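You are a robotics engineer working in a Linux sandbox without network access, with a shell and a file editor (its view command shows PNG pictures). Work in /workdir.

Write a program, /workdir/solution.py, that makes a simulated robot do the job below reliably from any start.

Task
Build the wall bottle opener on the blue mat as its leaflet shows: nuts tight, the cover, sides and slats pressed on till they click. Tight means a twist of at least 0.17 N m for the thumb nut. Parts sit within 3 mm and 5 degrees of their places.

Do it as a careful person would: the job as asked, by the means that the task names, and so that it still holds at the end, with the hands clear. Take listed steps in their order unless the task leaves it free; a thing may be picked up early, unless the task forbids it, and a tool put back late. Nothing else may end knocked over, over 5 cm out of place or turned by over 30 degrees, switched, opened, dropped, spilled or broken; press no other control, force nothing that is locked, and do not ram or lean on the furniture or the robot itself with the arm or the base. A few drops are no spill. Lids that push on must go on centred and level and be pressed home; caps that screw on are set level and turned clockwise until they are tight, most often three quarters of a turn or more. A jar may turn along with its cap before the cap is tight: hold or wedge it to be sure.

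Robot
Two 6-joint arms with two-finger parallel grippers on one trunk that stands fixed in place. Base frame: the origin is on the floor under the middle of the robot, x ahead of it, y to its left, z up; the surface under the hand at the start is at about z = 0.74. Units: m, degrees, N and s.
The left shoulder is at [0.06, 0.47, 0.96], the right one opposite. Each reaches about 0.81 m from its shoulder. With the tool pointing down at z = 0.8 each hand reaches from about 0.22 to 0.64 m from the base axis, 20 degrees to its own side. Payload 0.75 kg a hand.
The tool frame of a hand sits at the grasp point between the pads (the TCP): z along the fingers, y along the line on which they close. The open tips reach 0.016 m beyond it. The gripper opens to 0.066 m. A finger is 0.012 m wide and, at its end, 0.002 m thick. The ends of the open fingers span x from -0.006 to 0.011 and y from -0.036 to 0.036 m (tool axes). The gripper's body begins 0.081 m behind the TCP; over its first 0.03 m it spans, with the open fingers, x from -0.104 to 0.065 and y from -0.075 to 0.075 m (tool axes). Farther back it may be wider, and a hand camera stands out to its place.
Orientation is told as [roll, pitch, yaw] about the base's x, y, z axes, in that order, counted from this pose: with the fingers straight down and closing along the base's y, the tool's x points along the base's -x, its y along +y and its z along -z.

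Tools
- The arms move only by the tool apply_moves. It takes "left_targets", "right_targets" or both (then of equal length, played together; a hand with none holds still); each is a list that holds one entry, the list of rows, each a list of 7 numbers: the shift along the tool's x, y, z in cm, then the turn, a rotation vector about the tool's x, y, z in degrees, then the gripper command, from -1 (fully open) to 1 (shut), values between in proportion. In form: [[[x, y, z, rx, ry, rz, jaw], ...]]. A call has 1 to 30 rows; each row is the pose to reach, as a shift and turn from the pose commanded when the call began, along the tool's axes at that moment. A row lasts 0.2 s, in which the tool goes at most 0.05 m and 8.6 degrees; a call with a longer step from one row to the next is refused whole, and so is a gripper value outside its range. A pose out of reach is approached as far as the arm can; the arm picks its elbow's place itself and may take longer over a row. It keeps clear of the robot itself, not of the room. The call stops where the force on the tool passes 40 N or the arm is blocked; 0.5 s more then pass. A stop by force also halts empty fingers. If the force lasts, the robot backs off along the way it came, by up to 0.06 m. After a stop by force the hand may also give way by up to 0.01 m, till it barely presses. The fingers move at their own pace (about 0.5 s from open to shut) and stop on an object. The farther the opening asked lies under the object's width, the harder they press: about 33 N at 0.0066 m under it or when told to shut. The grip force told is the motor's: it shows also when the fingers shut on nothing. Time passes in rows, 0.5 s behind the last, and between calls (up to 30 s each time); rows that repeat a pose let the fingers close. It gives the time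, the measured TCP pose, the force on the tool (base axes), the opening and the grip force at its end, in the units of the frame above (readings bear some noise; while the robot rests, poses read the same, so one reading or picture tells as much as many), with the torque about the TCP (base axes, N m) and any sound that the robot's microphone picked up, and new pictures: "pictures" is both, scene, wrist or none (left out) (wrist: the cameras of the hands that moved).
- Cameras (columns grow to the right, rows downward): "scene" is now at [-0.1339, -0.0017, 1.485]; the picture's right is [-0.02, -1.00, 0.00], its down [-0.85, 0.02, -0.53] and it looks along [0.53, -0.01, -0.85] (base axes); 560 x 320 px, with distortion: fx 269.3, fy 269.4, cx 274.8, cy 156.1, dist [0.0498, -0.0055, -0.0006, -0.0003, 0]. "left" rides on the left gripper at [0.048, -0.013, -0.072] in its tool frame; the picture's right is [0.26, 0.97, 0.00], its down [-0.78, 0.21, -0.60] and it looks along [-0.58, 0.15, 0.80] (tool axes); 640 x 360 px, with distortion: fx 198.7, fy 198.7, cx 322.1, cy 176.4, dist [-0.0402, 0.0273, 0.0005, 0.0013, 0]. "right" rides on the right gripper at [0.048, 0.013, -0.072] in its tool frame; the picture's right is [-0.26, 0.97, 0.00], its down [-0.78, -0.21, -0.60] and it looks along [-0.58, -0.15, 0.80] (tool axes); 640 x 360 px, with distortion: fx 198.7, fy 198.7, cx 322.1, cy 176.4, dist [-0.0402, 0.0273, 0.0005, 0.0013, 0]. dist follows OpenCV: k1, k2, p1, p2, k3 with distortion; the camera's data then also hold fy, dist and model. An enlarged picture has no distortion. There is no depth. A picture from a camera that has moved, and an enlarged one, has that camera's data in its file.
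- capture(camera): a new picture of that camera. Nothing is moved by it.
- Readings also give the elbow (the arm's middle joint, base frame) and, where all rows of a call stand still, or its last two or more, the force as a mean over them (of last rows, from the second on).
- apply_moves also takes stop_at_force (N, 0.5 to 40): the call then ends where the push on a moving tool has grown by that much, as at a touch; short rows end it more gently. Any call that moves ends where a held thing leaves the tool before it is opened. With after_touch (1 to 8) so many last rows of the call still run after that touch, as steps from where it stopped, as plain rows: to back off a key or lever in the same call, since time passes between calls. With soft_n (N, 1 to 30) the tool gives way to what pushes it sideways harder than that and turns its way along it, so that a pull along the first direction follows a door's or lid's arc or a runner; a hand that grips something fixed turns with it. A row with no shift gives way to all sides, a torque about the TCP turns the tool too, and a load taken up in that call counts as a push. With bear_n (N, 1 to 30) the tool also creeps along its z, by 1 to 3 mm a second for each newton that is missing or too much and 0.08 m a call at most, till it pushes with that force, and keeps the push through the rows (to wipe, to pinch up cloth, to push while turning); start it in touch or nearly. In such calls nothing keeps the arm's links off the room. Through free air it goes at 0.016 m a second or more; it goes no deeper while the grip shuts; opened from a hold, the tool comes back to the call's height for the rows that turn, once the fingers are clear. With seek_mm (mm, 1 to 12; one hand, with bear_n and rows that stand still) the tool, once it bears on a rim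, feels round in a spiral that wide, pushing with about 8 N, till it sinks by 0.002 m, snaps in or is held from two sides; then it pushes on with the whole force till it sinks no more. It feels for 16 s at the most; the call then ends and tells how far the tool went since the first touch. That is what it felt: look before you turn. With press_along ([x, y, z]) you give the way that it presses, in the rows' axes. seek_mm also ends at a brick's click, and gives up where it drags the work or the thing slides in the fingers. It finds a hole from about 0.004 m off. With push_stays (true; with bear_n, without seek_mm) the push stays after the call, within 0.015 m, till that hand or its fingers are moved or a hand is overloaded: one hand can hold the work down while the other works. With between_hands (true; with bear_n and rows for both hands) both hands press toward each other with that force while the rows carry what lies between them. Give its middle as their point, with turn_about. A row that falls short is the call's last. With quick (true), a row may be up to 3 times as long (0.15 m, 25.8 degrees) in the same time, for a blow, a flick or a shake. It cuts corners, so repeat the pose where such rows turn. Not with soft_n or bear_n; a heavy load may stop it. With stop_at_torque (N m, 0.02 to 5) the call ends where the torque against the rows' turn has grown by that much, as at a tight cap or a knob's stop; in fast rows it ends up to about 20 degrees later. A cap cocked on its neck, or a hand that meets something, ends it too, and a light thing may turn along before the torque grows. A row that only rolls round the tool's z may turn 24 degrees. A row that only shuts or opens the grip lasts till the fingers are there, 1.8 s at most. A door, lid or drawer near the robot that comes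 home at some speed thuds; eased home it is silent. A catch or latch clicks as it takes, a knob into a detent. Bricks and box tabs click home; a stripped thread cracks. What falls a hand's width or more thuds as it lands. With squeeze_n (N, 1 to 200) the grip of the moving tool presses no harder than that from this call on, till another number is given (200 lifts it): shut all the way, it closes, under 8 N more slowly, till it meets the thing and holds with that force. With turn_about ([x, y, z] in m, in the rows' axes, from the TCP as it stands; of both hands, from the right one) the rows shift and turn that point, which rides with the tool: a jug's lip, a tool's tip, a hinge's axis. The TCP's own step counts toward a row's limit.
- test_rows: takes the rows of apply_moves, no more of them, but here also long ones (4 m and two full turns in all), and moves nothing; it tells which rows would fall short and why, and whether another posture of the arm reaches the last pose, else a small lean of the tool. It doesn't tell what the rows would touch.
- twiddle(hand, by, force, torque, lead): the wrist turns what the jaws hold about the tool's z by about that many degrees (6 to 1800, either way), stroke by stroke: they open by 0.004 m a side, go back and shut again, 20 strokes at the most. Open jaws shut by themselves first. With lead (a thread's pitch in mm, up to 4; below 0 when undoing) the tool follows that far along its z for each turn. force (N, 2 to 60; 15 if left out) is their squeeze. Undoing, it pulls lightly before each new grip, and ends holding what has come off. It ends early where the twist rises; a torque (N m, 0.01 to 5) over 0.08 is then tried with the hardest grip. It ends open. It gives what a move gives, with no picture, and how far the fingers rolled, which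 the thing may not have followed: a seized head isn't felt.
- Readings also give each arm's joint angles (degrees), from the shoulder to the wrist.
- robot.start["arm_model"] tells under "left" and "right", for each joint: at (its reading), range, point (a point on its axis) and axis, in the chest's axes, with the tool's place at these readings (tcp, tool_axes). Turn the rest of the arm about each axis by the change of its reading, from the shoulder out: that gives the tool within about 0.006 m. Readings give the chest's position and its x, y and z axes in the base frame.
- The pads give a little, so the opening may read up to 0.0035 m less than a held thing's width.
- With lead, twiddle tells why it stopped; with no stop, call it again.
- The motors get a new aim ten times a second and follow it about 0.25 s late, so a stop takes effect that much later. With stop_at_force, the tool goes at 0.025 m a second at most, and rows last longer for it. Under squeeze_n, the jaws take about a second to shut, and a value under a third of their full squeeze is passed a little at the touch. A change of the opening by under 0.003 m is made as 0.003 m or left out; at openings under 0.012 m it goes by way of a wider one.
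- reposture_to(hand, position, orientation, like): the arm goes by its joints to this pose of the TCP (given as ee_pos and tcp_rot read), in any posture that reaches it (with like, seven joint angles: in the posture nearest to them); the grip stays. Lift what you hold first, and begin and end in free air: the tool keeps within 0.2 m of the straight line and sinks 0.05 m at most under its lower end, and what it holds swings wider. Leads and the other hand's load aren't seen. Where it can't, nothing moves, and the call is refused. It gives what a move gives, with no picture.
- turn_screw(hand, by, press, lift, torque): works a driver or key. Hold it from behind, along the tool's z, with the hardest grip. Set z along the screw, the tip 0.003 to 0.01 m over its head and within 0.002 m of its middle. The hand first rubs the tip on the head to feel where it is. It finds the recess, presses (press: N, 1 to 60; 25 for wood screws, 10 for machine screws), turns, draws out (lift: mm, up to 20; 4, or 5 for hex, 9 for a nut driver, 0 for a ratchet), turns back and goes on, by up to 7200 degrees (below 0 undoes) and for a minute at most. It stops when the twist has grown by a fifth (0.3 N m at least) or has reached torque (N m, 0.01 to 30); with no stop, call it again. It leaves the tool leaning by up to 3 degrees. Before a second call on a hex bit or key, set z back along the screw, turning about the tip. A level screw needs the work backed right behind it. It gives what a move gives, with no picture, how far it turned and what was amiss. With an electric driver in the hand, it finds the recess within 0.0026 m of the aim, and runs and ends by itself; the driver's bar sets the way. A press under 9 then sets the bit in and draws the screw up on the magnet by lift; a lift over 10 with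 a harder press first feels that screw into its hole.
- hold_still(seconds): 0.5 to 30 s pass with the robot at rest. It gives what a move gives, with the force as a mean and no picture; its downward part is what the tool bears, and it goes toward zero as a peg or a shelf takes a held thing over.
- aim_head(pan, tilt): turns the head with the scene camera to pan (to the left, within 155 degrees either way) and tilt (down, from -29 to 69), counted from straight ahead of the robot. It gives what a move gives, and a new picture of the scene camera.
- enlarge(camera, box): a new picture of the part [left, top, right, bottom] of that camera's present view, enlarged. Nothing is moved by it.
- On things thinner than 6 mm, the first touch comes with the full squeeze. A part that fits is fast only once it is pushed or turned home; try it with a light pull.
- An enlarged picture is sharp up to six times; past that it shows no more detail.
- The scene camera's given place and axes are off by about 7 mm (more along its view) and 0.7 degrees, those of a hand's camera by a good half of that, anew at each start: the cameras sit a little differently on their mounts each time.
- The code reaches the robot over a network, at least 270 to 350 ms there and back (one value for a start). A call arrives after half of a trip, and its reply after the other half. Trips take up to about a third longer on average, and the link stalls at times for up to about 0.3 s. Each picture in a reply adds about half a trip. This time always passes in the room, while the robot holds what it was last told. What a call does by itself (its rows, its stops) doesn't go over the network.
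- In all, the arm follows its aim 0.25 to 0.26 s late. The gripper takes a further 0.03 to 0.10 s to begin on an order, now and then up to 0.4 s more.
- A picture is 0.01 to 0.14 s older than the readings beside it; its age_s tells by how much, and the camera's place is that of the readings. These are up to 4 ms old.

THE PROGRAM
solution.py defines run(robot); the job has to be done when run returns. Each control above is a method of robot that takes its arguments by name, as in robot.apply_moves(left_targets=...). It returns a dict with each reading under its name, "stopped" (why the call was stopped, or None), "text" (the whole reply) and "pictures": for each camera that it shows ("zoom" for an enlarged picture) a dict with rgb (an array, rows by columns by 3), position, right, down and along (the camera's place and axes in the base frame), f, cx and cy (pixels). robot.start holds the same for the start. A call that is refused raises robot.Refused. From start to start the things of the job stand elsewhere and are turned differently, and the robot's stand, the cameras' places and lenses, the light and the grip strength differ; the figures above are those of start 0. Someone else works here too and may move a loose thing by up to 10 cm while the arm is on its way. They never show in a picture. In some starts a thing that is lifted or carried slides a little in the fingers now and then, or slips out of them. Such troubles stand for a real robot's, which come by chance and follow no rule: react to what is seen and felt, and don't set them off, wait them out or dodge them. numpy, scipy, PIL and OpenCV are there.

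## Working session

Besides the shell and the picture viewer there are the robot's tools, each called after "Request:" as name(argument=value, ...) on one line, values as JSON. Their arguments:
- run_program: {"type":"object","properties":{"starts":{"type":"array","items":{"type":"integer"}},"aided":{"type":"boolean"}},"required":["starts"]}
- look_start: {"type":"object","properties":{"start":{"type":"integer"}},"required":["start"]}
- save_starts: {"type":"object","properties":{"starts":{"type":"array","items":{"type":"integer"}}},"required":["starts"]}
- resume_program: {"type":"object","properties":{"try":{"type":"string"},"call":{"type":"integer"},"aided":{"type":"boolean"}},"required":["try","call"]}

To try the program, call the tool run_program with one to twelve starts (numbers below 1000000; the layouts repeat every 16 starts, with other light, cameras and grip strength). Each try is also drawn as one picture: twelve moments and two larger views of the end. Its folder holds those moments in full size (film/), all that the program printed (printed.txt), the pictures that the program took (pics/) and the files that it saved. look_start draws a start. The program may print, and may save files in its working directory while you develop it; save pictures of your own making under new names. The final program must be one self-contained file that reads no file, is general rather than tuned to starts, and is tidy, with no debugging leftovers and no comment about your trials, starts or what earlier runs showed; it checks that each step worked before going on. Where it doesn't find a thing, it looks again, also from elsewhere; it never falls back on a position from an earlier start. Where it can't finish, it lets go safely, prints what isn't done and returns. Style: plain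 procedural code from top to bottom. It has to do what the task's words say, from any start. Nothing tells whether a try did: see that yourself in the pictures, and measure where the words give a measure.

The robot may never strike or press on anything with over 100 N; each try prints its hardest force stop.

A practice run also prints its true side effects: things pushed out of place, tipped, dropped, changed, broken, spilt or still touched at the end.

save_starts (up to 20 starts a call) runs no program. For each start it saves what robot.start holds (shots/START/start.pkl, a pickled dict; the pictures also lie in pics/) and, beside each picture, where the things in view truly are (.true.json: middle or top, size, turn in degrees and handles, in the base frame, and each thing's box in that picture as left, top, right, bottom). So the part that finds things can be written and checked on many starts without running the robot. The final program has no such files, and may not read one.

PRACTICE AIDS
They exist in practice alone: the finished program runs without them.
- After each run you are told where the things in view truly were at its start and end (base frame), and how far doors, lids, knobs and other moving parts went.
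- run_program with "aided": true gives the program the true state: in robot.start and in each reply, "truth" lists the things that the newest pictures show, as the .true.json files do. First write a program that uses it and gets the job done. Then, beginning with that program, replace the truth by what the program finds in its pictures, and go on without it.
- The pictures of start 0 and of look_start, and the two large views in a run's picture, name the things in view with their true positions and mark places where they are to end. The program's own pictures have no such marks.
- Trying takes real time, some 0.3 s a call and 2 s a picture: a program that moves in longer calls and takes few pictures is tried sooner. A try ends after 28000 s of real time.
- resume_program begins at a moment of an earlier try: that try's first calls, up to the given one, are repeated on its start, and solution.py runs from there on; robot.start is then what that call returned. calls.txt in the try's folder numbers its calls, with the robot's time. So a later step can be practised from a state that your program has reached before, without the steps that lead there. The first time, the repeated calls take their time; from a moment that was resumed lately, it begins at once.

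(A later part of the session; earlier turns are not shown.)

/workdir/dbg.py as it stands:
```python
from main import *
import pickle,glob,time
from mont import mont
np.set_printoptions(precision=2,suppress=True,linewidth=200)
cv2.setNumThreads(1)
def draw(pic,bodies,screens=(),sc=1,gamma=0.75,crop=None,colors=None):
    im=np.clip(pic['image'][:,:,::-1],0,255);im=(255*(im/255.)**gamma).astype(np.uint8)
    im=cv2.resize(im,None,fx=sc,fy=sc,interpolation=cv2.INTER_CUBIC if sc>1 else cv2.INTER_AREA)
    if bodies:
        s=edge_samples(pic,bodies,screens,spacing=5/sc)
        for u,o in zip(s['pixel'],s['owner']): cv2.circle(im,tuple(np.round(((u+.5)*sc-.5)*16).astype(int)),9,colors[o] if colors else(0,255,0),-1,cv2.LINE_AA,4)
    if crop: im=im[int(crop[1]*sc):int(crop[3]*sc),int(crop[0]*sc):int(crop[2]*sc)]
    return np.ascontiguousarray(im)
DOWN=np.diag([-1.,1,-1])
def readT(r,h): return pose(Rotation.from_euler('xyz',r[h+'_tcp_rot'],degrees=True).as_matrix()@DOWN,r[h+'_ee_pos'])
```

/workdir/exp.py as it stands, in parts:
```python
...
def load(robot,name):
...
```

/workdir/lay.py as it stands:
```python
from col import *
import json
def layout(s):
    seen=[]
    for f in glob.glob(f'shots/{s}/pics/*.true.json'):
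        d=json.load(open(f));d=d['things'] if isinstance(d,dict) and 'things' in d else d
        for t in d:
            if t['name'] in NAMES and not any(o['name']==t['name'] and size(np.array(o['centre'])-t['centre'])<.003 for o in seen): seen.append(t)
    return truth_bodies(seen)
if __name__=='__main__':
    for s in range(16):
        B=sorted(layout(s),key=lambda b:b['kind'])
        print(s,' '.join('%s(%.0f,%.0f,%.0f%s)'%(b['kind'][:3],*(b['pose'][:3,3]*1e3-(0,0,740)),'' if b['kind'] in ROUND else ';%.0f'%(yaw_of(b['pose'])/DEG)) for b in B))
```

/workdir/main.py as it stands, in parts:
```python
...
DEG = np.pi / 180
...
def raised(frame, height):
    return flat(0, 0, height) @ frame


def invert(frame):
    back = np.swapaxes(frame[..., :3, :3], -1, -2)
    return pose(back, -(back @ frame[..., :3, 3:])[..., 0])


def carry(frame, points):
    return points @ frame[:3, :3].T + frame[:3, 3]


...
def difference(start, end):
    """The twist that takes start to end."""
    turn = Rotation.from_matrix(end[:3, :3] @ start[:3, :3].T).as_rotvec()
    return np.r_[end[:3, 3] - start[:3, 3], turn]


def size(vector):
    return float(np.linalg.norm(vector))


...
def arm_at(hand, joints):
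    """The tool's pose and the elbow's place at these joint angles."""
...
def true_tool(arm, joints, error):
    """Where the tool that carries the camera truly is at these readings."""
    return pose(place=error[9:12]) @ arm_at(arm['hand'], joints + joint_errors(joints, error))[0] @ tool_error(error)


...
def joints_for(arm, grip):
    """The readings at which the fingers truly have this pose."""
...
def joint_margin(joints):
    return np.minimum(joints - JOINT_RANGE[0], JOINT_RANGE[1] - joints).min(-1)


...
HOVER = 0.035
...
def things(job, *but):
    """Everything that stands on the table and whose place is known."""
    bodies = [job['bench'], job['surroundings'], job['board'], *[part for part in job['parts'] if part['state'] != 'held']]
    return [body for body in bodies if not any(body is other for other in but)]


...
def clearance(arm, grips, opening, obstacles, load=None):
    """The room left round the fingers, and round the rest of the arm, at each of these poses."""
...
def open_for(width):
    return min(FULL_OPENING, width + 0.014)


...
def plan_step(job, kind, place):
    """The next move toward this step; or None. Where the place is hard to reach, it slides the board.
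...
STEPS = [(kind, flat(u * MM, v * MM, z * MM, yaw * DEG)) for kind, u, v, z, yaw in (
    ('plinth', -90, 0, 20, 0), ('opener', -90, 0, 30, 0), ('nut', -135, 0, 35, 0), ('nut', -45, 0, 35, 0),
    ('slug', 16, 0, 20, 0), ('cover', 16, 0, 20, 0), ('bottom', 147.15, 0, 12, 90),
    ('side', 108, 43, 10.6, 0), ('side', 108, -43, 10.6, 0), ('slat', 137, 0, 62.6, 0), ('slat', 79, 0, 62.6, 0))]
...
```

```bash
cd /workdir; cat src/h_run.py exp.py ed.py
```

```text
# ---------------------------------------------------------------- the job

# The leaflet's steps: the part, and its place on the board (mm and degrees).
STEPS = [(kind, flat(u * MM, v * MM, z * MM, yaw * DEG)) for kind, u, v, z, yaw in (
    ('plinth', -90, 0, 20, 0), ('opener', -90, 0, 30, 0), ('nut', -135, 0, 35, 0), ('nut', -45, 0, 35, 0),
    ('slug', 16, 0, 20, 0), ('cover', 16, 0, 20, 0), ('bottom', 147.15, 0, 12, 90),
    ('side', 108, 43, 10.6, 0), ('side', 108, -43, 10.6, 0), ('slat', 137, 0, 62.6, 0), ('slat', 79, 0, 62.6, 0))]


def do_step(job, kind, place):
    """Brings a part of this kind to its place, making up for what goes wrong. Returns whether that step is done."""
    job['failures'] = 0
    for _ in range(16):
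        plan = plan_step(job, kind, place)
        job['log']('PLAN', kind, plan and (plan['move'], plan['arm']['hand'], round(float(plan['cost']), 1), round(-np.arcsin(plan['grasp'][2, 0]) / DEG), np.round(carry(plan['grasp'], TIP) * 1e3)))
        arm, part, worked = None, None, False
        if plan is None:
            job['sought in vain'].clear()
        elif plan['move'] == 'slide':
            worked = slide_board(job, plan)
        else:
            arm, part = plan['arm'], plan['part']
            part['place'] = invert(job['board']['pose']) @ plan['goal']
            if pick_up(job, plan):
                worked = put_down(job, arm, plan['goal']) if plan['move'] == 'rest' else fit_part(job, arm)
            if worked and plan['move'] == 'fit':
                return kind != 'nut' or any(screw_tight(job, part) for _ in range(2))
        if not worked:
            job['log']('FAILED', kind)
            job['failures'] += 1 if plan else 3
            known = arm is not None and arm['held'] is not None and free_hand(job, arm)
            if job['failures'] > 7:
                break
            survey(job, None if known else part)
    return False


def centre_board(job):
    """Slides the board back to the mat's middle as far as it has left that."""
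    for _ in range(4):
        plan = plan_centring(job)
        if plan is None:
            return
        if not slide_board(job, plan):
            survey(job)


def steps_for(job):
    """The leaflet's steps, with the side that is farther from the robot before the other."""
    steps = list(STEPS)
    steps[7:9] = sorted(steps[7:9], key=lambda step: -(job['board']['pose'] @ step[1])[0, 3])
    return steps


def make_job(robot):
    return {'robot': robot, 'arms': [make_arm(robot, hand) for hand in HANDS], 'scene fix': np.eye(4), 'parts': [],
            'sought in vain': [], 'failures': 0, 'chance': np.random.default_rng(0)}


def run(robot):
    job = make_job(robot)
    left = list(STEPS)
    try:
        if not get_ready(job):
            print('Nothing is done: the board and the mat were not found.')
            return
        left = steps_for(job)
        while left and do_step(job, *left[0]):
            left.pop(0)
            if len(left) in (3, 0):
                centre_board(job)
    except robot.Refused as refusal:
        print('The robot refused a call:', refusal)
    try:
        for arm in job['arms']:
            if arm['held'] is not None:
                free_hand(job, arm)
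            go_home(job, arm)
    except robot.Refused as refusal:
        print('The hands could not be taken clear:', refusal)
    print('Not done: ' + ', '.join(kind for kind, _ in left) if left else 'The bottle opener is built.')
"""development harness: logs, truth comparison, overlays, checkpoints"""
import sys,os; sys.path.insert(0,'/workdir')
import main
from main import *
from dbg import draw
from col import NAMES
import pickle,time,json,functools
cv2.setNumThreads(1)
np.set_printoptions(precision=1,suppress=True,linewidth=200)
ST={'truth':None,'n':0,'calls':0,'depth':0,'keep':0}
U=np.r_[[1e3]*3,[57.3]*3]
def tbodies(tr): return [{'kind':NAMES[t['name']],'c':np.array(t['centre']),'yaw':t['yaw'],'tilt':t['tilt']} for t in tr if t['name'] in NAMES]
def log(*a):
    with np.printoptions(precision=2):print(' '*ST['depth']+'#%d'%ST['calls'],*a,file=ST['f'],flush=True)
class Wrap:
    def __init__(s,r): s.r=r;s.start=r.start;s.Refused=r.Refused;s.log=open('replies.txt','w');ST['f']=open('log.txt','w')
    def __getattr__(s,n):
        f=getattr(s.r,n)
        def g(**k):
            r=f(**k);ST['calls']+=1
            if 'clock' in r:ST['last']=r
            if r.get('truth'):ST['truth']=r['truth']
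            if r.get('heard') or r.get('stopped') or any('reach' in x for x in r):log('!!',r.get('heard'),r.get('stopped'),[x for x in r if 'reach' in x])
            s.log.write('#%d %s %s\n%s\n'%(ST['calls'],n,{a:b for a,b in k.items() if 'targets' not in a},r['text'].split('truth')[0][:1500]));s.log.flush()
            return r
        return g
def rel(job,body):
    T=tbodies(ST['truth'] or []);b=[t for t in T if t['kind']=='board'];c=[t for t in T if t['kind']==body['kind']]
    if not b or not c:return ''
    Bt=flat(*b[0]['c'][:2],TABLE+.002,b[0]['yaw']*DEG);Be=job['board']['pose']
    e=carry(invert(Be),middle_of(body));t=min(c,key=lambda t:size(carry(invert(Bt),t['c'])-e));tt=carry(invert(Bt),t['c'])
    return 'true %s err %s tilt %.0f/%.0f'%(np.round(tt*1e3),(e-tt)*1e3,np.degrees(np.arccos(min(1,body['pose'][2,2]))),t['tilt'])
_look=main.look
def look(job,arm,target=None,close=True):
    r=_look(job,arm,target,close);pics,bodies,fitted,members,match,cam,n,good=job.pop('debug');ST['n']+=1
    F=[b for b in fitted if 'image' in b];S=[b for b in fitted if b.get('kind') in('fingers','surroundings')];B=[b for b in fitted if 'shape' in b and b['kind'] not in('fingers','surroundings')]
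    cv2.imwrite('L%03d.jpg'%ST['n'],np.hstack([cv2.resize(draw(p,B,S),(640,360)) for p in F]))
    b=arm['held'] or target
    if ST['keep']:pickle.dump(dict(pics=[dict({k:p[k] for k in('pose','focal','centre','lens')},image=cv2.imencode('.png',p['image'].round().astype(np.uint8))[1]) for p in F],bodies=[{k:x.get(k) for k in('kind','pose','state')} for x in B],fingers=(S[0]['pose'],arm['gap']+.002*(arm['held'] is not None)),truth=ST['truth'],target=[i for i,x in enumerate(B) if b and x['kind']==b['kind'] and size(x['pose'][:3,3]-b['pose'][:3,3])<.002][:1]),open('L%03d.pkl'%ST['n'],'wb'))
    o='' if b is None else '%s %.2f/%d %s'%(b['kind'],b['match'],b['seen'],rel(job,b))
    if arm['held'] is not None and 'place' in b:
        d=difference(np.eye(4),held_offset(job,arm))*U
        if size(d[:3])<60:o+=' at %s'%np.round(d,1)
    log('L%d'%ST['n'],'ok' if r is not None else 'BAD','x%d m%.2f brd %.2f/%d cam %.1f/%.1f'%(n,match,job['board']['match'],job['board']['seen'],*[size(x) for x in((cam['twists']@cam['moved'])*U).reshape(2,3)]),o)
    return r
main.look=look
def traced(name):
    f=getattr(main,name)
    def g(*a,**k):
        log(name,*[x for x in a if isinstance(x,str)]);ST['depth']+=1;r=f(*a,**k);ST['depth']-=1
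        if r is False:log(name,'FALSE')
        return r
    setattr(main,name,g)
for n in'take_hold put_down slide_board catch_thread lower_onto hook_into push_down screw_tight survey press_on free_hand centre_board'.split():
    if hasattr(main,n):traced(n)
_bear=main.bear
def bear(arm,goal,force,*a,**k):
    r=_bear(arm,goal,force,*a,**k);job=ST['job'];p=arm['held']
    d=difference(np.eye(4),held_offset(job,arm)) if p is not None and 'place' in p else difference(goal,grip_pose(arm))
    log('  bear',force,np.round(d*U,1),r[arm['hand']+'_wrist_force']);return r
main.bear=bear
_follow=main.follow
def follow(arm,path,free=True,**k):
    q=arm['joints'];pl=arm['play'].copy();r=_follow(arm,path,free,**k)
    if free and not r['stopped']:
        with open('moves.pkl','ab') as f:pickle.dump(dict(n=ST['calls'],hand=arm['hand'],q0=q,path=np.array(path),q=arm['joints'],aim=joints_at(arm['hand'],arm['aim']),play=pl,held=arm['held'] and arm['held']['kind'],F=r[arm['hand']+'_wrist_force']),f)
    return r
main.follow=follow
def save(job,name):
    j={k:v for k,v in job.items() if k not in('robot','debug','log')};j['arms']=[dict(a,robot=None) for a in job['arms']];pickle.dump(j,open(name,'wb'))
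def load(robot,name):
    j=pickle.load(open(name,'rb'));j['robot']=robot;j['log']=log;ST['job']=j
    for a in j['arms']:a['robot']=robot
    for b in things(j)+j['parts']:
        if b['kind'] in SHAPES:b['shape']=SHAPES[b['kind']]
    j={**make_job(robot),**j};ST['job']=j
    for a in j['arms']:a.setdefault('adrift',False);a['angles']=robot.start[a['hand']+'_joint angles']
    j['surroundings']['shape']=SURROUNDINGS
    return j
def new_job(robot):
    ST['job']=dict(make_job(robot),log=log);return ST['job']
def steps(job,which,base=0):
    for i in which:
        save(job,'s%d_%d.pkl'%(i,base+ST['calls']));t=time.time();ok=main.do_step(job,*steps_for(job)[i]);ok and i in(7,10) and main.centre_board(job);print(i,STEPS[i][0],ok,'%.0fs'%(time.time()-t),end='; ',flush=True)
        if not ok:return False
    save(job,'s11_%d.pkl'%(base+ST['calls']));return True
def whole(robot,keep=0):
    job=new_job(Wrap(robot));ST['keep']=keep;get_ready(job);log('MISSING',missing(job))
    steps(job,range(11))
    for a in job['arms']:go_home(job,a)
    import resource;print('cpu %.0f rss %d'%(time.process_time(),resource.getrusage(0).ru_maxrss>>10))
def sub(p,*pairs):
    p='/workdir/src/'+p if '/' not in p else p
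    s=open(p).read()
    for a,b in pairs:
        assert s.count(a)==1,(p,a,s.count(a))
        s=s.replace(a,b)
    open(p,'w').write(s)
def fn(p,name,new):
    import re
    p='/workdir/src/'+p;s=open(p).read()
    m=re.search(r'(?ms)^def %s\(.*?(?=^\S|\Z)'%name,s[:]) if 0 else None
    a=s.index('def %s('%name);m=re.search(r'\n\n\n(?=\S)|\n*\Z',s[a:]);b=a+m.start()
    s=s[:a]+new.strip('\n')+s[b:] if new else s[:a]+s[a+m.end():]
    open(p,'w').write(s)
```

```bash
cd /workdir; for s in 20 26; do echo "=== $s"; cat runs/029_start$s/printed.txt | tail -3; grep -v '  bear\|stroke\|pull' runs/029_start$s/log.txt | tail -60 | cut -c1-170; done
```

```text
=== 20
0 plinth True 157s; 1 opener True 65s; 2 nut False 202s; cpu 62 rss 187
 #76 L11 ok x1 m0.78 brd 0.78/235 cam 0.3/0.0 plinth 0.93/332 true [-91.  -2.  58.] err [1.3 0.5 0.1] tilt 0/0 at [-0.2  1.9 33.1  0.1  0.2  0.2]
 #83 L12 ok x1 m0.74 brd 0.59/299 cam 0.7/0.2 plinth 0.91/324 true [-90.   0.  26.] err [ 0.3 -0.9  0.9] tilt 0/1 at [-0.2  0.8  1.9  0.3 -0.2 -0.3]
#83 push_down
#88 L13 ok x1 m0.79 brd 0.73/414 cam 0.7/0.2 plinth 0.94/285 true [-90.   0.  25.] err [-0.4 -0.7  0.3] tilt 0/0
#88 over place [-0.57  0.49  0.39] [-0.58  0.47  0.18]
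#88 PLAN opener ('fit', 'left', 2.3, 20, array([-0., -0.,  2.]))
#88 take_hold
 #91 L14 ok x1 m0.71 brd 0.75/484 cam 0.5/0.1 opener 0.72/306 true [-151.  -95.   20.] err [ 0.1 -1.7  1.4] tilt 0/0
#98 L15 ok x1 m0.73 brd 0.77/227 cam 1.1/0.1 opener 0.76/324 true [-91.  -2.  68.] err [ 0.8 -1.3  0.7] tilt 0/1 at [-0.4 -3.1 28.2 -0.3  0.3 -0.2]
#99 lower_onto
 #102 L16 ok x1 m0.73 brd 0.75/223 cam 0.3/0.1 opener 0.77/323 true [-91.  -1.  64.] err [ 0.5 -0.5  0.7] tilt 0/0 at [-0.6 -1.4 24.2 -0.2 -0.   0.1]
 #108 L17 ok x1 m0.77 brd 0.71/301 cam 0.6/0.1 opener 0.78/312 true [-91.  -1.  44.] err [1.1 0.7 0.5] tilt 0/1 at [-0.1 -0.2  4.  -0.2  0.3 -0.3]
#108 push_down
#113 L18 ok x1 m0.76 brd 0.70/458 cam 0.3/0.1 opener 0.80/293 true [-91.  -1.  40.] err [0.5 0.7 0.2] tilt 0/0
#113 over place [0.02 0.64 0.04] [-0.24  0.48 -0.56]
#113 PLAN nut ('rest', 'left', 7.0, 40, array([-0.,  0., 12.]))
#113 take_hold
 #117 L19 ok x1 m0.76 brd 0.00/0 cam 1.4/0.1 nut 0.77/258 true [-196.  116.    8.] err [-0.8  0.1  0.5] tilt 0/0
#121 put_down
#122 put_down FALSE
#122 FAILED nut
#122 free_hand
 #122 put_down
 #123 put_down FALSE
#126 free_hand FALSE
#126 survey
#132 PLAN nut ('fit', 'left', 2.3, -5, array([ 0., -0., 12.]))
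#132 take_hold
#133 take_hold FALSE
#133 FAILED nut
#133 survey
#141 PLAN nut ('fit', 'left', 2.7, 25, array([ 0., -0., 12.]))
#141 take_hold
#142 take_hold FALSE
#142 FAILED nut
#142 survey
#148 PLAN nut ('fit', 'left', 2.8, 25, array([-0., -0., 12.]))
#148 take_hold
#149 take_hold FALSE
#149 FAILED nut
#149 survey
#155 PLAN nut ('fit', 'left', 3.0, -5, array([ 0.,  0., 12.]))
#155 take_hold
#156 take_hold FALSE
#156 FAILED nut
#156 survey
#162 PLAN nut ('fit', 'left', 3.4, -5, array([-0.,  0., 12.]))
#162 take_hold
#163 take_hold FALSE
#163 FAILED nut
#163 survey
#169 PLAN nut ('rest', 'left', 4.1, -10, array([ 0.,  0., 12.]))
#169 take_hold
#170 take_hold FALSE
#170 FAILED nut
#170 survey
#176 PLAN nut ('fit', 'left', 3.0, -5, array([ 0.,  0., 12.]))
#176 take_hold
#177 take_hold FALSE
#177 FAILED nut
=== 26
0 plinth True 84s; 1 opener True 240s; 2 nut False 170s; cpu 105 rss 200
#76 PLAN opener ('rest', 'left', 12.0, 10, array([-0., -0.,  2.]))
#76 take_hold
#77 take_hold FALSE
#77 FAILED opener
#77 survey
#83 PLAN opener ('rest', 'left', 12.0, 0, array([0., 0., 2.]))
#83 take_hold
 #86 L12 ok x1 m0.81 brd 0.89/389 cam 1.1/0.2 opener 0.81/373 true [167. 122.  20.] err [-0.8  1.   0.7] tilt 1/0
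#90 put_down
 #94 L13 ok x1 m0.75 brd 0.96/20 cam 1.1/0.1 opener 0.75/355 true [173. 211.  52.] err [-1.7  0.9  1.1] tilt 1/0 at [-3.   0.9 32.7  0.1  0.5 -0.2]
 #100 L14 ok x5 m0.67 brd 0.91/27 cam 1.2/0.3 opener 0.77/375 true [176. 210.  20.] err [-1.1  0.6  0.6] tilt 1/0
#100 PLAN opener ('fit', 'right', 8.2, 25, array([-48.,   0.,   5.]))
#100 take_hold
 #106 L15 ok x5 m0.69 brd 0.84/194 cam 1.0/0.2 opener 0.83/351 true [176. 210.  20.] err [-2.4  1.6  0.6] tilt 0/0
#113 L16 ok x1 m0.73 brd 0.58/337 cam 1.2/0.3 opener 0.83/280 true [-62.  -2.  70.] err [ 0.7 -1.9  0.4] tilt 1/0 at [29.3 -3.4 29.9  0.5 -0.5 -1. ]
#114 lower_onto
 #117 L17 ok x1 m0.74 brd 0.69/423 cam 0.3/0.2 opener 0.84/253 true [-92.   2.  64.] err [ 0.4 -1.   1.3] tilt 1/1 at [-2.1  0.6 24.8 -0.3  0.8 -0. ]
 #122 L18 ok x5 m0.70 brd 0.66/492 cam 0.4/0.0 opener 0.77/249 true [-90.   1.  44.] err [-0.4 -0.4  0.8] tilt 0/0 at [-0.8  0.5  4.3  0.1  0.4  0.3]
#122 push_down
#127 L19 ok x1 m0.71 brd 0.61/520 cam 0.4/0.1 opener 0.85/336 true [-90.   1.  40.] err [-0.  -0.9  0.6] tilt 0/0
#127 over place [ 0.38 -0.13  0.35] [-0.35 -0.47 -0.11]
#127 PLAN nut ('rest', 'left', 4.3, 40, array([-0., -0., 12.]))
#127 take_hold
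#129 take_hold FALSE
#129 FAILED nut
#129 survey
#135 PLAN nut ('rest', 'left', 5.0, 30, array([ 0., -0., 12.]))
#135 take_hold
#136 take_hold FALSE
#136 FAILED nut
#136 survey
#142 PLAN nut ('rest', 'left', 5.8, 40, array([-0.,  0., 12.]))
#142 take_hold
#143 take_hold FALSE
#143 FAILED nut
#143 survey
#149 PLAN nut ('rest', 'left', 5.9, 35, array([-0.,  0., 12.]))
#149 take_hold
#150 take_hold FALSE
#150 FAILED nut
#150 survey
#156 PLAN nut ('rest', 'left', 4.9, 30, array([ 0.,  0., 12.]))
#156 take_hold
#157 take_hold FALSE
#157 FAILED nut
#157 survey
#163 PLAN nut ('rest', 'left', 5.4, 40, array([ 0.,  0., 12.]))
#163 take_hold
#164 take_hold FALSE
#164 FAILED nut
#164 survey
#170 PLAN nut ('rest', 'left', 5.0, 35, array([-0., -0., 12.]))
#170 take_hold
#171 take_hold FALSE
#171 FAILED nut
#171 survey
#177 PLAN nut ('rest', 'left', 5.1, 40, array([-0.,  0., 12.]))
#177 take_hold
#178 take_hold FALSE
#178 FAILED nut
```

```bash
cd /workdir; ls runs/029_start26 | grep -v '^L' ; cat t_pl2.py; sed -n 1,200p runs/029_start26/calls.txt | sed -n '125,137p' | cut -c1-200; grep -A12 '^#12[89] ' runs/029_start26/replies.txt | cut -c1-300 | head -60
```

```text
calls.txt
film
film.png
log.txt
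moves.pkl
pics
printed.txt
replies.txt
s0_34.pkl
s1_61.pkl
s2_127.pkl
solution.py
from lay import *
import main,sys,time
class R: start=pickle.load(open('shots/0/start.pkl','rb'))
def mk(s):
    B=layout(s);board=[b for b in B if b['kind']=='board'][0];c=[b for b in B if b['kind']=='bottom'][0]['pose']
    M=flat(c[0,3]+.122,c[1,3],TABLE)
    if sum(b['kind']=='nut' for b in B)<2:B.append({'kind':'nut','shape':SHAPES['nut'],'pose':flat(.501,.043,TABLE)})
    return dict(make_job(R),board=board,bench={'kind':'bench','shape':SHAPES['bench'],'pose':M},surroundings={'kind':'s','shape':SURROUNDINGS,'pose':M},parts=[dict(b,state='loose') for b in B if b is not board])
def slide(job,pl):
    job.update(with_board_at(job,pl['goal']));d=invert(job['bench']['pose'])@pl['goal']
    return '[%s%s%.0f>%.0f,%.0f,%.0f]'%(pl['arm']['hand'][0],{56:'S',80:'B',520:'P'}[round(pl['width']*1e4)],pl['cost'],*d[:2,3]*1e3,(yaw_of(d)/DEG+180)%180-90)
def centre(job):
    o=''
    for i in range(4):
        pl=plan_centring(job)
        if pl is None:break
        o+=slide(job,pl)
    return o
def through(job):
    out=[];S=list(STEPS)
    if job['board']['pose'][0,1]<0:S[7],S[8]=S[8],S[7]
    for n,(k,place) in enumerate(S):
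        o=centre(job) if n==8 else ''
        for i in range(5):
            pl=plan_step(job,k,place)
            if pl is None:o+='---';p=[p for p in job['parts'] if p['kind']==k and p['state']=='loose'][0];p.update(pose=job['board']['pose']@place,state='set',place=place);break
            if pl['move']=='slide':o+=slide(job,pl);continue
            p=pl['part'];p['pose']=pl['goal']
            if pl['move']=='rest':o+='R';continue
            p.update(state='set',place=place);o+='%s%.0f'%(pl['arm']['hand'][0],pl['cost'])
            if k=='nut':a=plan_stroke(job,p);o+='~-' if a is None else '~%d'%((len(a[1])-1)//4)
            break
        out.append(o)
    return ' '.join(out)+centre(job)
if __name__=='__main__':
  for s in map(int,sys.argv[1:]):
    t=time.time();print(s,through(mk(s)),'%.0fs'%(time.time()-t),flush=True)
125 247.9 s apply_moves
126 248.2 s capture
127 248.8 s enlarge
128 257.9 s apply_moves
129 260.2 s apply_moves
130 261.6 s apply_moves
131 261.9 s capture
132 262.4 s enlarge
133 263.0 s enlarge
134 263.5 s enlarge
135 264.0 s enlarge
136 271.8 s apply_moves
137 273.1 s apply_moves
#128 apply_moves {}
clock: 257.9
left_ee_pos: [0.2467, 0.4219, 1.0524]
left_tcp_rot: [0.1, -0.8, 0.1]
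left_wrist_force: [0.2, -0.2, 0.3]
left_moment: [0.02, -0.01, 0.03]
left_finger_gap: 0.0513
left_finger_force: 0.2
left_joint angles: [14.8, -32.2, 0.0, 121.0, -0.3, 90.6, 14.8]
left_elbow: [-0.0459, 0.4977, 1.246]
right_ee_pos: [0.247, -0.4198, 1.0553]
right_tcp_rot: [0.6, -1.8, 0.3]
right_wrist_force: [4.9, 1.6, 4.1]
--
#129 apply_moves {}
clock: 260.2
left_ee_pos: [0.2486, 0.421, 1.0836]
left_tcp_rot: [0.0, -0.9, -0.2]
left_wrist_force: [-4.8, 0.5, -6.3]
left_moment: [0.04, -0.15, 0.15]
left_finger_gap: 0.0374
left_finger_force: 0.0
left_joint angles: [14.8, -31.5, 0.0, 114.5, -0.2, 96.2, 14.6]
left_elbow: [-0.042, 0.4969, 1.2469]
right_ee_pos: [0.2463, -0.4201, 1.0547]
right_tcp_rot: [0.6, -1.7, 0.2]
right_wrist_force: [4.6, 3.2, 3.2]
```

```bash
cd /workdir; for s in 21 23; do echo "=== $s"; cat runs/029_start$s/printed.txt | tail -3; done; grep -n 'PLAN side' runs/029_start21/log.txt | head -3; awk '/PLAN side/{f=1} f' runs/029_start21/log.txt | grep -v 'stroke\|pull' | head -90 | cut -c1-170
```

```text
=== 21
0 plinth True 87s; 1 opener True 97s; 2 nut True 589s; 3 nut True 475s; 4 slug True 61s; 5 cover True 127s; 6 bottom True 93s; 7 side False 684s; cpu 97 rss 186
=== 23
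0 plinth True 1850s; 1 opener True 51s; 2 nut True 462s; 3 nut True 509s; 4 slug True 113s; 5 cover True 123s; 6 bottom True 74s; 7 side False 15s; cpu 55 rss 188
234:#533 PLAN side ('slide', 'left', 1.6, 10, array([-100.,   -0.,   28.]))
287:#567 PLAN side ('fit', 'left', 5.0, 40, array([36.,  0., 34.]))
354:#671 PLAN side ('fit', 'left', 5.4, 40, array([36.,  0., 34.]))
#533 PLAN side ('slide', 'left', 1.6, 10, array([-100.,   -0.,   28.]))
#533 slide_board
 #533 take_hold
  #536 L63 ok x1 m0.76 brd 0.82/137 cam 0.8/0.1 board 0.82/137 true [ 0.  0. 24.] err [-0.   0.   0.5] tilt 0/0
 #540   bear 3 [ 0.7 -5.8 -0.1 -0.5 -0.4 -0. ] [19.5, -10.5, -4.3]
 #541   bear 3 [ 0.7 -6.2 -0.2 -0.4 -0.4 -0.1] [16.6, -10.1, -3.9]
 #542   bear 3 [-0.  -5.3 -0.1 -0.2 -0.3 -0.2] [12.0, -10.5, -3.6]
 #543   bear 3 [-1.1 -3.4 -0.  -0.  -0.3 -0.4] [4.7, -8.2, -2.2]
 #544   bear 3 [-0.8 -3.1 -0.2  0.2 -0.3 -0.6] [15.9, -11.7, -1.8]
 #545   bear 3 [ 0.3 -2.8 -0.2  0.4 -0.2 -0.9] [15.0, -11.3, -4.2]
 #546   bear 3 [ 0.1 -0.8 -0.4  0.4 -0.2 -0.7] [14.8, -11.7, -1.5]
 #547   bear 3 [ 0.6  0.7 -0.2  0.2 -0.1 -0.6] [14.9, -10.1, -2.4]
 #548   bear 3 [ 1.5 -1.  -0.4  0.1 -0.2 -0.6] [14.6, -11.8, -2.7]
 #549   bear 3 [ 0.7  1.4 -0.3 -0.  -0.1 -0.4] [14.4, -10.0, -1.8]
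 #550   bear 3 [ 0.3  2.4 -0.3  0.2  0.  -0.3] [-9.4, -1.2, 0.3]
 #551   bear 3 [ 0.   3.  -0.4  0.3  0.1 -0.4] [-10.5, -0.4, 0.1]
 #552   bear 3 [ 0.   3.  -0.4  0.4  0.1 -0.4] [-6.1, -1.2, 0.3]
 #553   bear 3 [ 0.   3.  -0.4  0.4  0.1 -0.4] [-8.1, 1.0, 0.8]
 #554   bear 3 [ 0.   3.  -0.4  0.5  0.1 -0.3] [-3.5, 0.8, 1.4]
 #555   bear 3 [ 0.1  3.  -0.4  0.5  0.1 -0.3] [-8.6, 1.4, 0.4]
 #556   bear 3 [ 0.1  3.  -0.4  0.5  0.1 -0.3] [-10.2, 3.9, 0.8]
 #557   bear 3 [ 0.1  3.  -0.4  0.5  0.2 -0.4] [-8.4, 3.2, 0.3]
 #558   bear 3 [ 0.1  2.9 -0.4  0.5  0.2 -0.4] [-4.9, 1.9, 1.2]
 #559   bear 3 [ 0.1  2.9 -0.4  0.5  0.2 -0.4] [-7.2, 3.7, 1.6]
 #560   bear 3 [ 0.1  2.8 -0.4  0.5  0.2 -0.4] [-5.1, 4.1, 0.2]
 #561   bear 3 [ 0.2  2.8 -0.5  0.5  0.1 -0.3] [6.7, 1.9, 3.3]
 #562   bear 3 [ 0.2  2.8 -0.5  0.4  0.1 -0.4] [4.2, 3.4, 2.1]
 #563   bear 3 [ 0.2  2.7 -0.4  0.4  0.1 -0.4] [6.5, 3.5, 1.8]
 #567 L64 ok x1 m0.74 brd 0.75/137 cam 0.4/0.1 board 0.75/137 true [ 0.  0. 24.] err [0.  0.  0.5] tilt 0/0
#567 PLAN side ('fit', 'left', 5.0, 40, array([36.,  0., 34.]))
#567 take_hold
 #570 L65 ok x1 m0.72 brd 0.74/370 cam 0.4/0.1 side 0.71/330 true [  48. -145.   35.] err [ 0.1 -0.3  0.3] tilt 0/0
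#579 L66 ok x1 m0.78 brd 0.80/287 cam 0.7/0.1 side 0.72/342 true [105.  47.  84.] err [ 1.5 -1.5 -0.1] tilt 2/2 at [ 1.8 -1.6 42.9  1.7 -0.4 -1. ]
#580 hook_into
 #583 L67 ok x1 m0.78 brd 0.79/295 cam 0.4/0.0 side 0.72/336 true [106.  48.  56.] err [ 1.9 -1.3  0.9] tilt 4/4 at [-2.2 -3.7 15.9 -0.   4.4 -0. ]
 #585   bear 4 [-2.1 -2.2 12.2  0.1  4.7 -0. ] [1.0, 0.2, 8.2]
 #586   bear 4 [-2.1 -2.3 12.3  0.1  4.7  0.1] [-10.8, 5.5, 6.9]
 #587   bear 4 [-2.1 -2.4 12.2  0.1  4.6  0.1] [5.6, 0.6, 4.2]
 #588   bear 4 [-2.2 -2.5 12.3 -0.1  4.6  0.3] [17.8, -5.3, 1.6]
 #589   bear 4 [-2.2 -2.5 12.4 -0.2  4.7  0.4] [17.5, -6.3, 0.0]
 #590   bear 4 [-2.3 -2.5 12.4 -0.3  4.7  0.5] [13.1, -3.3, 1.0]
 #591   bear 4 [-1.9 -1.8 12.4 -0.4  4.7  0.7] [18.3, -5.8, 0.4]
 #592   bear 4 [-1.9 -1.5 12.3 -0.4  4.7  0.5] [-2.9, 1.7, 3.3]
 #593   bear 4 [-1.7 -1.3 12.2 -0.4  4.6  0.5] [-5.5, 2.8, 4.1]
 #594   bear 4 [-1.8 -1.1 12.2 -0.4  4.7  1. ] [17.5, -5.5, 0.3]
 #595   bear 4 [-1.3 -0.2 11.9 -0.3  4.6  0.7] [-6.9, 3.2, 4.4]
 #596   bear 4 [-1.2 -0.  11.8 -0.3  4.5  0.6] [-5.8, 3.1, 4.9]
 #597   bear 4 [-3.6  3.1 11.3 -0.2  4.4  0.1] [15.1, -5.4, -0.2]
 #598   bear 4 [-1.8  2.3  7.4  0.2  4.2  0.2] [-15.2, 5.4, 5.3]
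 #600 L68 ok x1 m0.79 brd 0.81/269 cam 0.1/0.0 side 0.70/312 true [106.  44.  48.] err [ 2.1 -2.3  0.1] tilt 4/4 at [-2.3  1.2  7.1 -0.1  4.2 -0.3]
 #601   bear 3 [-0.9  2.9  5.7  0.2  4.1 -0.5] [-3.5, -0.3, 4.1]
 #602   bear 3 [-1.   2.8  5.7  0.2  4.2 -0.5] [5.6, -2.9, -0.5]
 #603   bear 3 [-0.7  3.3  3.2  0.2  2.7 -0.4] [-12.2, 3.7, 1.3]
 #604   bear 3 [-0.5  3.7  1.6  0.3  0.8 -0.5] [-1.6, 0.7, 2.4]
 #605   bear 3 [ 0.   3.2  0.7  0.2 -0.9 -0.3] [-9.5, 3.8, 2.0]
 #607 L69 ok x1 m0.80 brd 0.82/273 cam 0.1/0.0 side 0.75/305 true [108.  44.  42.] err [ 1.2 -1.6  0. ] tilt 0/0 at [-1.2  0.7  0.9  0.2  0.1 -0. ]
#607 push_down
 #608   bear 8 [-1.4  1.5  0.5  0.5  0.7 -0.2] [-13.4, 6.8, 15.5]
 #609   bear 13 [-1.1  1.4  0.2  0.4  0.6 -0.2] [10.7, -2.6, 18.7]
 #610   bear 18 [-1.1  1.2  0.1  0.4  0.6 -0.1] [-11.1, 6.0, 24.6]
 #611   bear 23 [-1.1  1.4 -0.1  0.5  0.5 -0.3] [-10.3, 5.3, 29.5]
 #612   bear 28 [-0.9  1.3 -2.9  0.4  0.4 -0. ] [-2.2, 1.0, 31.9]
 #613   bear 32 [-0.2  1.3 -6.7  0.3  0.2  0.1] [8.9, -4.9, 31.9]
#618 L70 ok x1 m0.74 brd 0.77/279 cam 0.2/0.1 side 0.73/418 true [108.  44.  42.] err [-0.1 -1.4  0.2] tilt 0/0
#618 over place [-0.21  0.2   1.27] [-0.65 -0.03  0.88]
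#618 press_on
 #619 !! None stopped in row 5 (left hand): the held thing left the tool; the commanded pose is now the measured one []
#621 L71 BAD x5 m0.52 brd 0.51/251 cam 2.4/0.2 side 0.24/400 true [112.  40.  49.] err [-4.1  3.6 -8.7] tilt 1/21
#621 over place [ 1.43  0.32 -0.36] [-0.19 -0.05 -1.25]
#625 L72 BAD x5 m0.55 brd 0.51/207 cam 0.2/0.1 side 0.29/388 true [112.  40.  49.] err [-4.1  3.  -8.3] tilt 2/21
#625 over place [0.74 0.51 0.4 ] [-0.8  -0.31 -1.23]
#625 press_on
 #627 L73 ok x5 m0.60 brd 0.62/88 cam 1.1/0.2 
 #629 push_down
  #630   bear 8 [ 0.8  0.1  2.8 -0.5 -0.   0.5] [-10.3, 8.6, 13.6]
  #631   bear 13 [ 0.6  0.2  2.4 -0.5  0.1  0.5] [-4.7, 3.1, 17.3]
  #632   bear 18 [ 0.3  0.1  2.  -0.5  0.1  0.4] [14.3, -10.7, 22.7]
  #633   bear 23 [-0.1  0.2  1.6 -0.3  0.3  0.5] [7.6, -6.3, 28.9]
  #634   bear 28 [-0.4  0.2  1.2 -0.3  0.4  0.4] [-6.4, 5.0, 33.4]
  #635 !! None stopped in row 5 (left hand): the force on the tool passed its limit at 41 N (the readings are from after the stop); the commanded pose is now the measured
  #635   bear 32 [-0.6  0.8  1.5 -0.1  0.3  0.4] [-6.9, 6.1, 0.5]
#641 L74 BAD x5 m0.38 brd 0.46/270 cam 0.3/0.2 side 0.10/365 true [112.  38.  48.] err [-4.   5.  -5.9] tilt 0/28
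#641 over place [0. 0. 1.] [0. 0. 1.]
#644 L75 BAD x5 m0.39 brd 0.47/400 cam 0.9/0.3 side 0.12/337 true [112.  38.  48.] err [-4.   5.  -5.9] tilt 0/28
#644 over place [0. 0. 1.] [0. 0. 1.]
#644 FAILED side
#644 survey
 #653 L76 ok x1 m0.77 brd 0.80/186 cam 0.5/0.1 
 #655 L77 ok x1 m0.79 brd 0.73/187 cam 1.0/0.4 
 #657 L78 ok x1 m0.74 brd 0.68/155 cam 0.8/0.1 
```

```bash
cd /workdir; cat > t_way.py <<'EOF'
from exp import *
import main
class R: start=pickle.load(open('shots/0/start.pkl','rb'))
job=load(R,'runs/029_start26/s2_127.pkl')
pl=plan_step(job,*STEPS[2]);arm=pl['arm'];body=pl['part']
print(pl['move'],pl['cost'],body['pose'][:3,3],carry(invert(job['bench']['pose']),body['pose'][:3,3])*1e3)
arm['opening']=open_for(pl['width'])
g=raised(body['pose']@pl['grasp'],HOVER);q=joints_for(arm,g);print(q/DEG,arm['joints']/DEG)
print(clearance(arm,np.array([body['pose']@pl['grasp'],g,raised(g,.02),raised(g,.04)]),arm['opening'],things(job)))
start=arm['joints'];goal=q
for lift, fold in itertools.product((0, 4, 8, 13, 20, 28), (0, 12, 30)):
        up = np.array([0, -lift - fold, fold, 0, 0, 0]) * DEG
        corners, path = [start, start + up, goal + up, goal], [start]
        for first, last in zip(corners, corners[1:]):
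            twist = difference(*arm_at(arm['hand'], np.array([first, last]))[0])
            count = int(np.ceil(max(size(twist[:3]) / 0.025, np.abs(last - first).max() / (5 * DEG))))
            path += list(np.linspace(first, last, count + 1)[1:])
        path = np.array(path)
        grips = true_tool(arm, path, arm['error']) @ arm['fingers']
        a,b=clearance(arm, grips, arm['opening'], things(job), None)
        print(lift,fold,joint_margin(path).min()/DEG,a.min()*1e3,b.min()*1e3,b.argmin(),len(b))
EOF
PYTHONPATH=.:$PYTHONPATH OMP_NUM_THREADS=1 python3 t_way.py
```

```text
rest 6.274611379035914 [0.6 0.2 0.7] [ 49.7 208.4  -0.2]
[ -35.2   48.4   74.4   45.2   55.8 -104.1] [-15.  -32.  120.6   0.3  90.4 -15.1]
(array([0., 0., 0., 0.]), array([0., 0., 0., 0.]))
0 0 8.017324159242587 -39.42211789796063 -24.26305830196396 16 20
0 12 -3.9826758407574094 -39.380460604703735 -7.121266776146607 19 25
0 30 -21.98267584075741 -36.10641537291048 -8.376938076986418 29 33
4 0 4.017324159242589 -37.560549716458006 -12.93312123132262 17 23
4 12 -7.982675840757415 -39.33161045999989 -5.902935944795907 22 27
4 30 -25.982675840757416 -33.70470713741329 -4.525523314102886 30 34
8 0 0.01732415924258963 -28.06865465311241 -6.1450269404920155 19 26
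8 12 -11.982675840757407 -36.39576258054722 -1.5702036952625342 22 29
8 30 -29.98267584075741 -28.558812095332897 -7.282478498676831 31 36
13 0 -4.982675840757411 -7.480020880290844 9.469263243423342 21 29
13 12 -16.982675840757416 -17.500029403946126 1.3140414453012284 26 32
13 30 -34.982675840757416 -24.62829647819076 -5.954407783779758 33 38
20 0 -11.982675840757407 18.994753177439318 15.87721406241921 31 32
20 12 -23.982675840757413 7.204218354304903 4.053516577460548 29 36
20 30 -41.98267584075741 -10.352771008742657 -1.4754924000575098 36 41
28 0 -19.98267584075742 18.994753177439318 15.87721406241921 37 38
28 12 -31.98267584075741 11.6314196962356 7.875070219766441 33 40
28 30 -49.98267584075741 -1.2671121550991704 -2.1017824979826516 40 46
```

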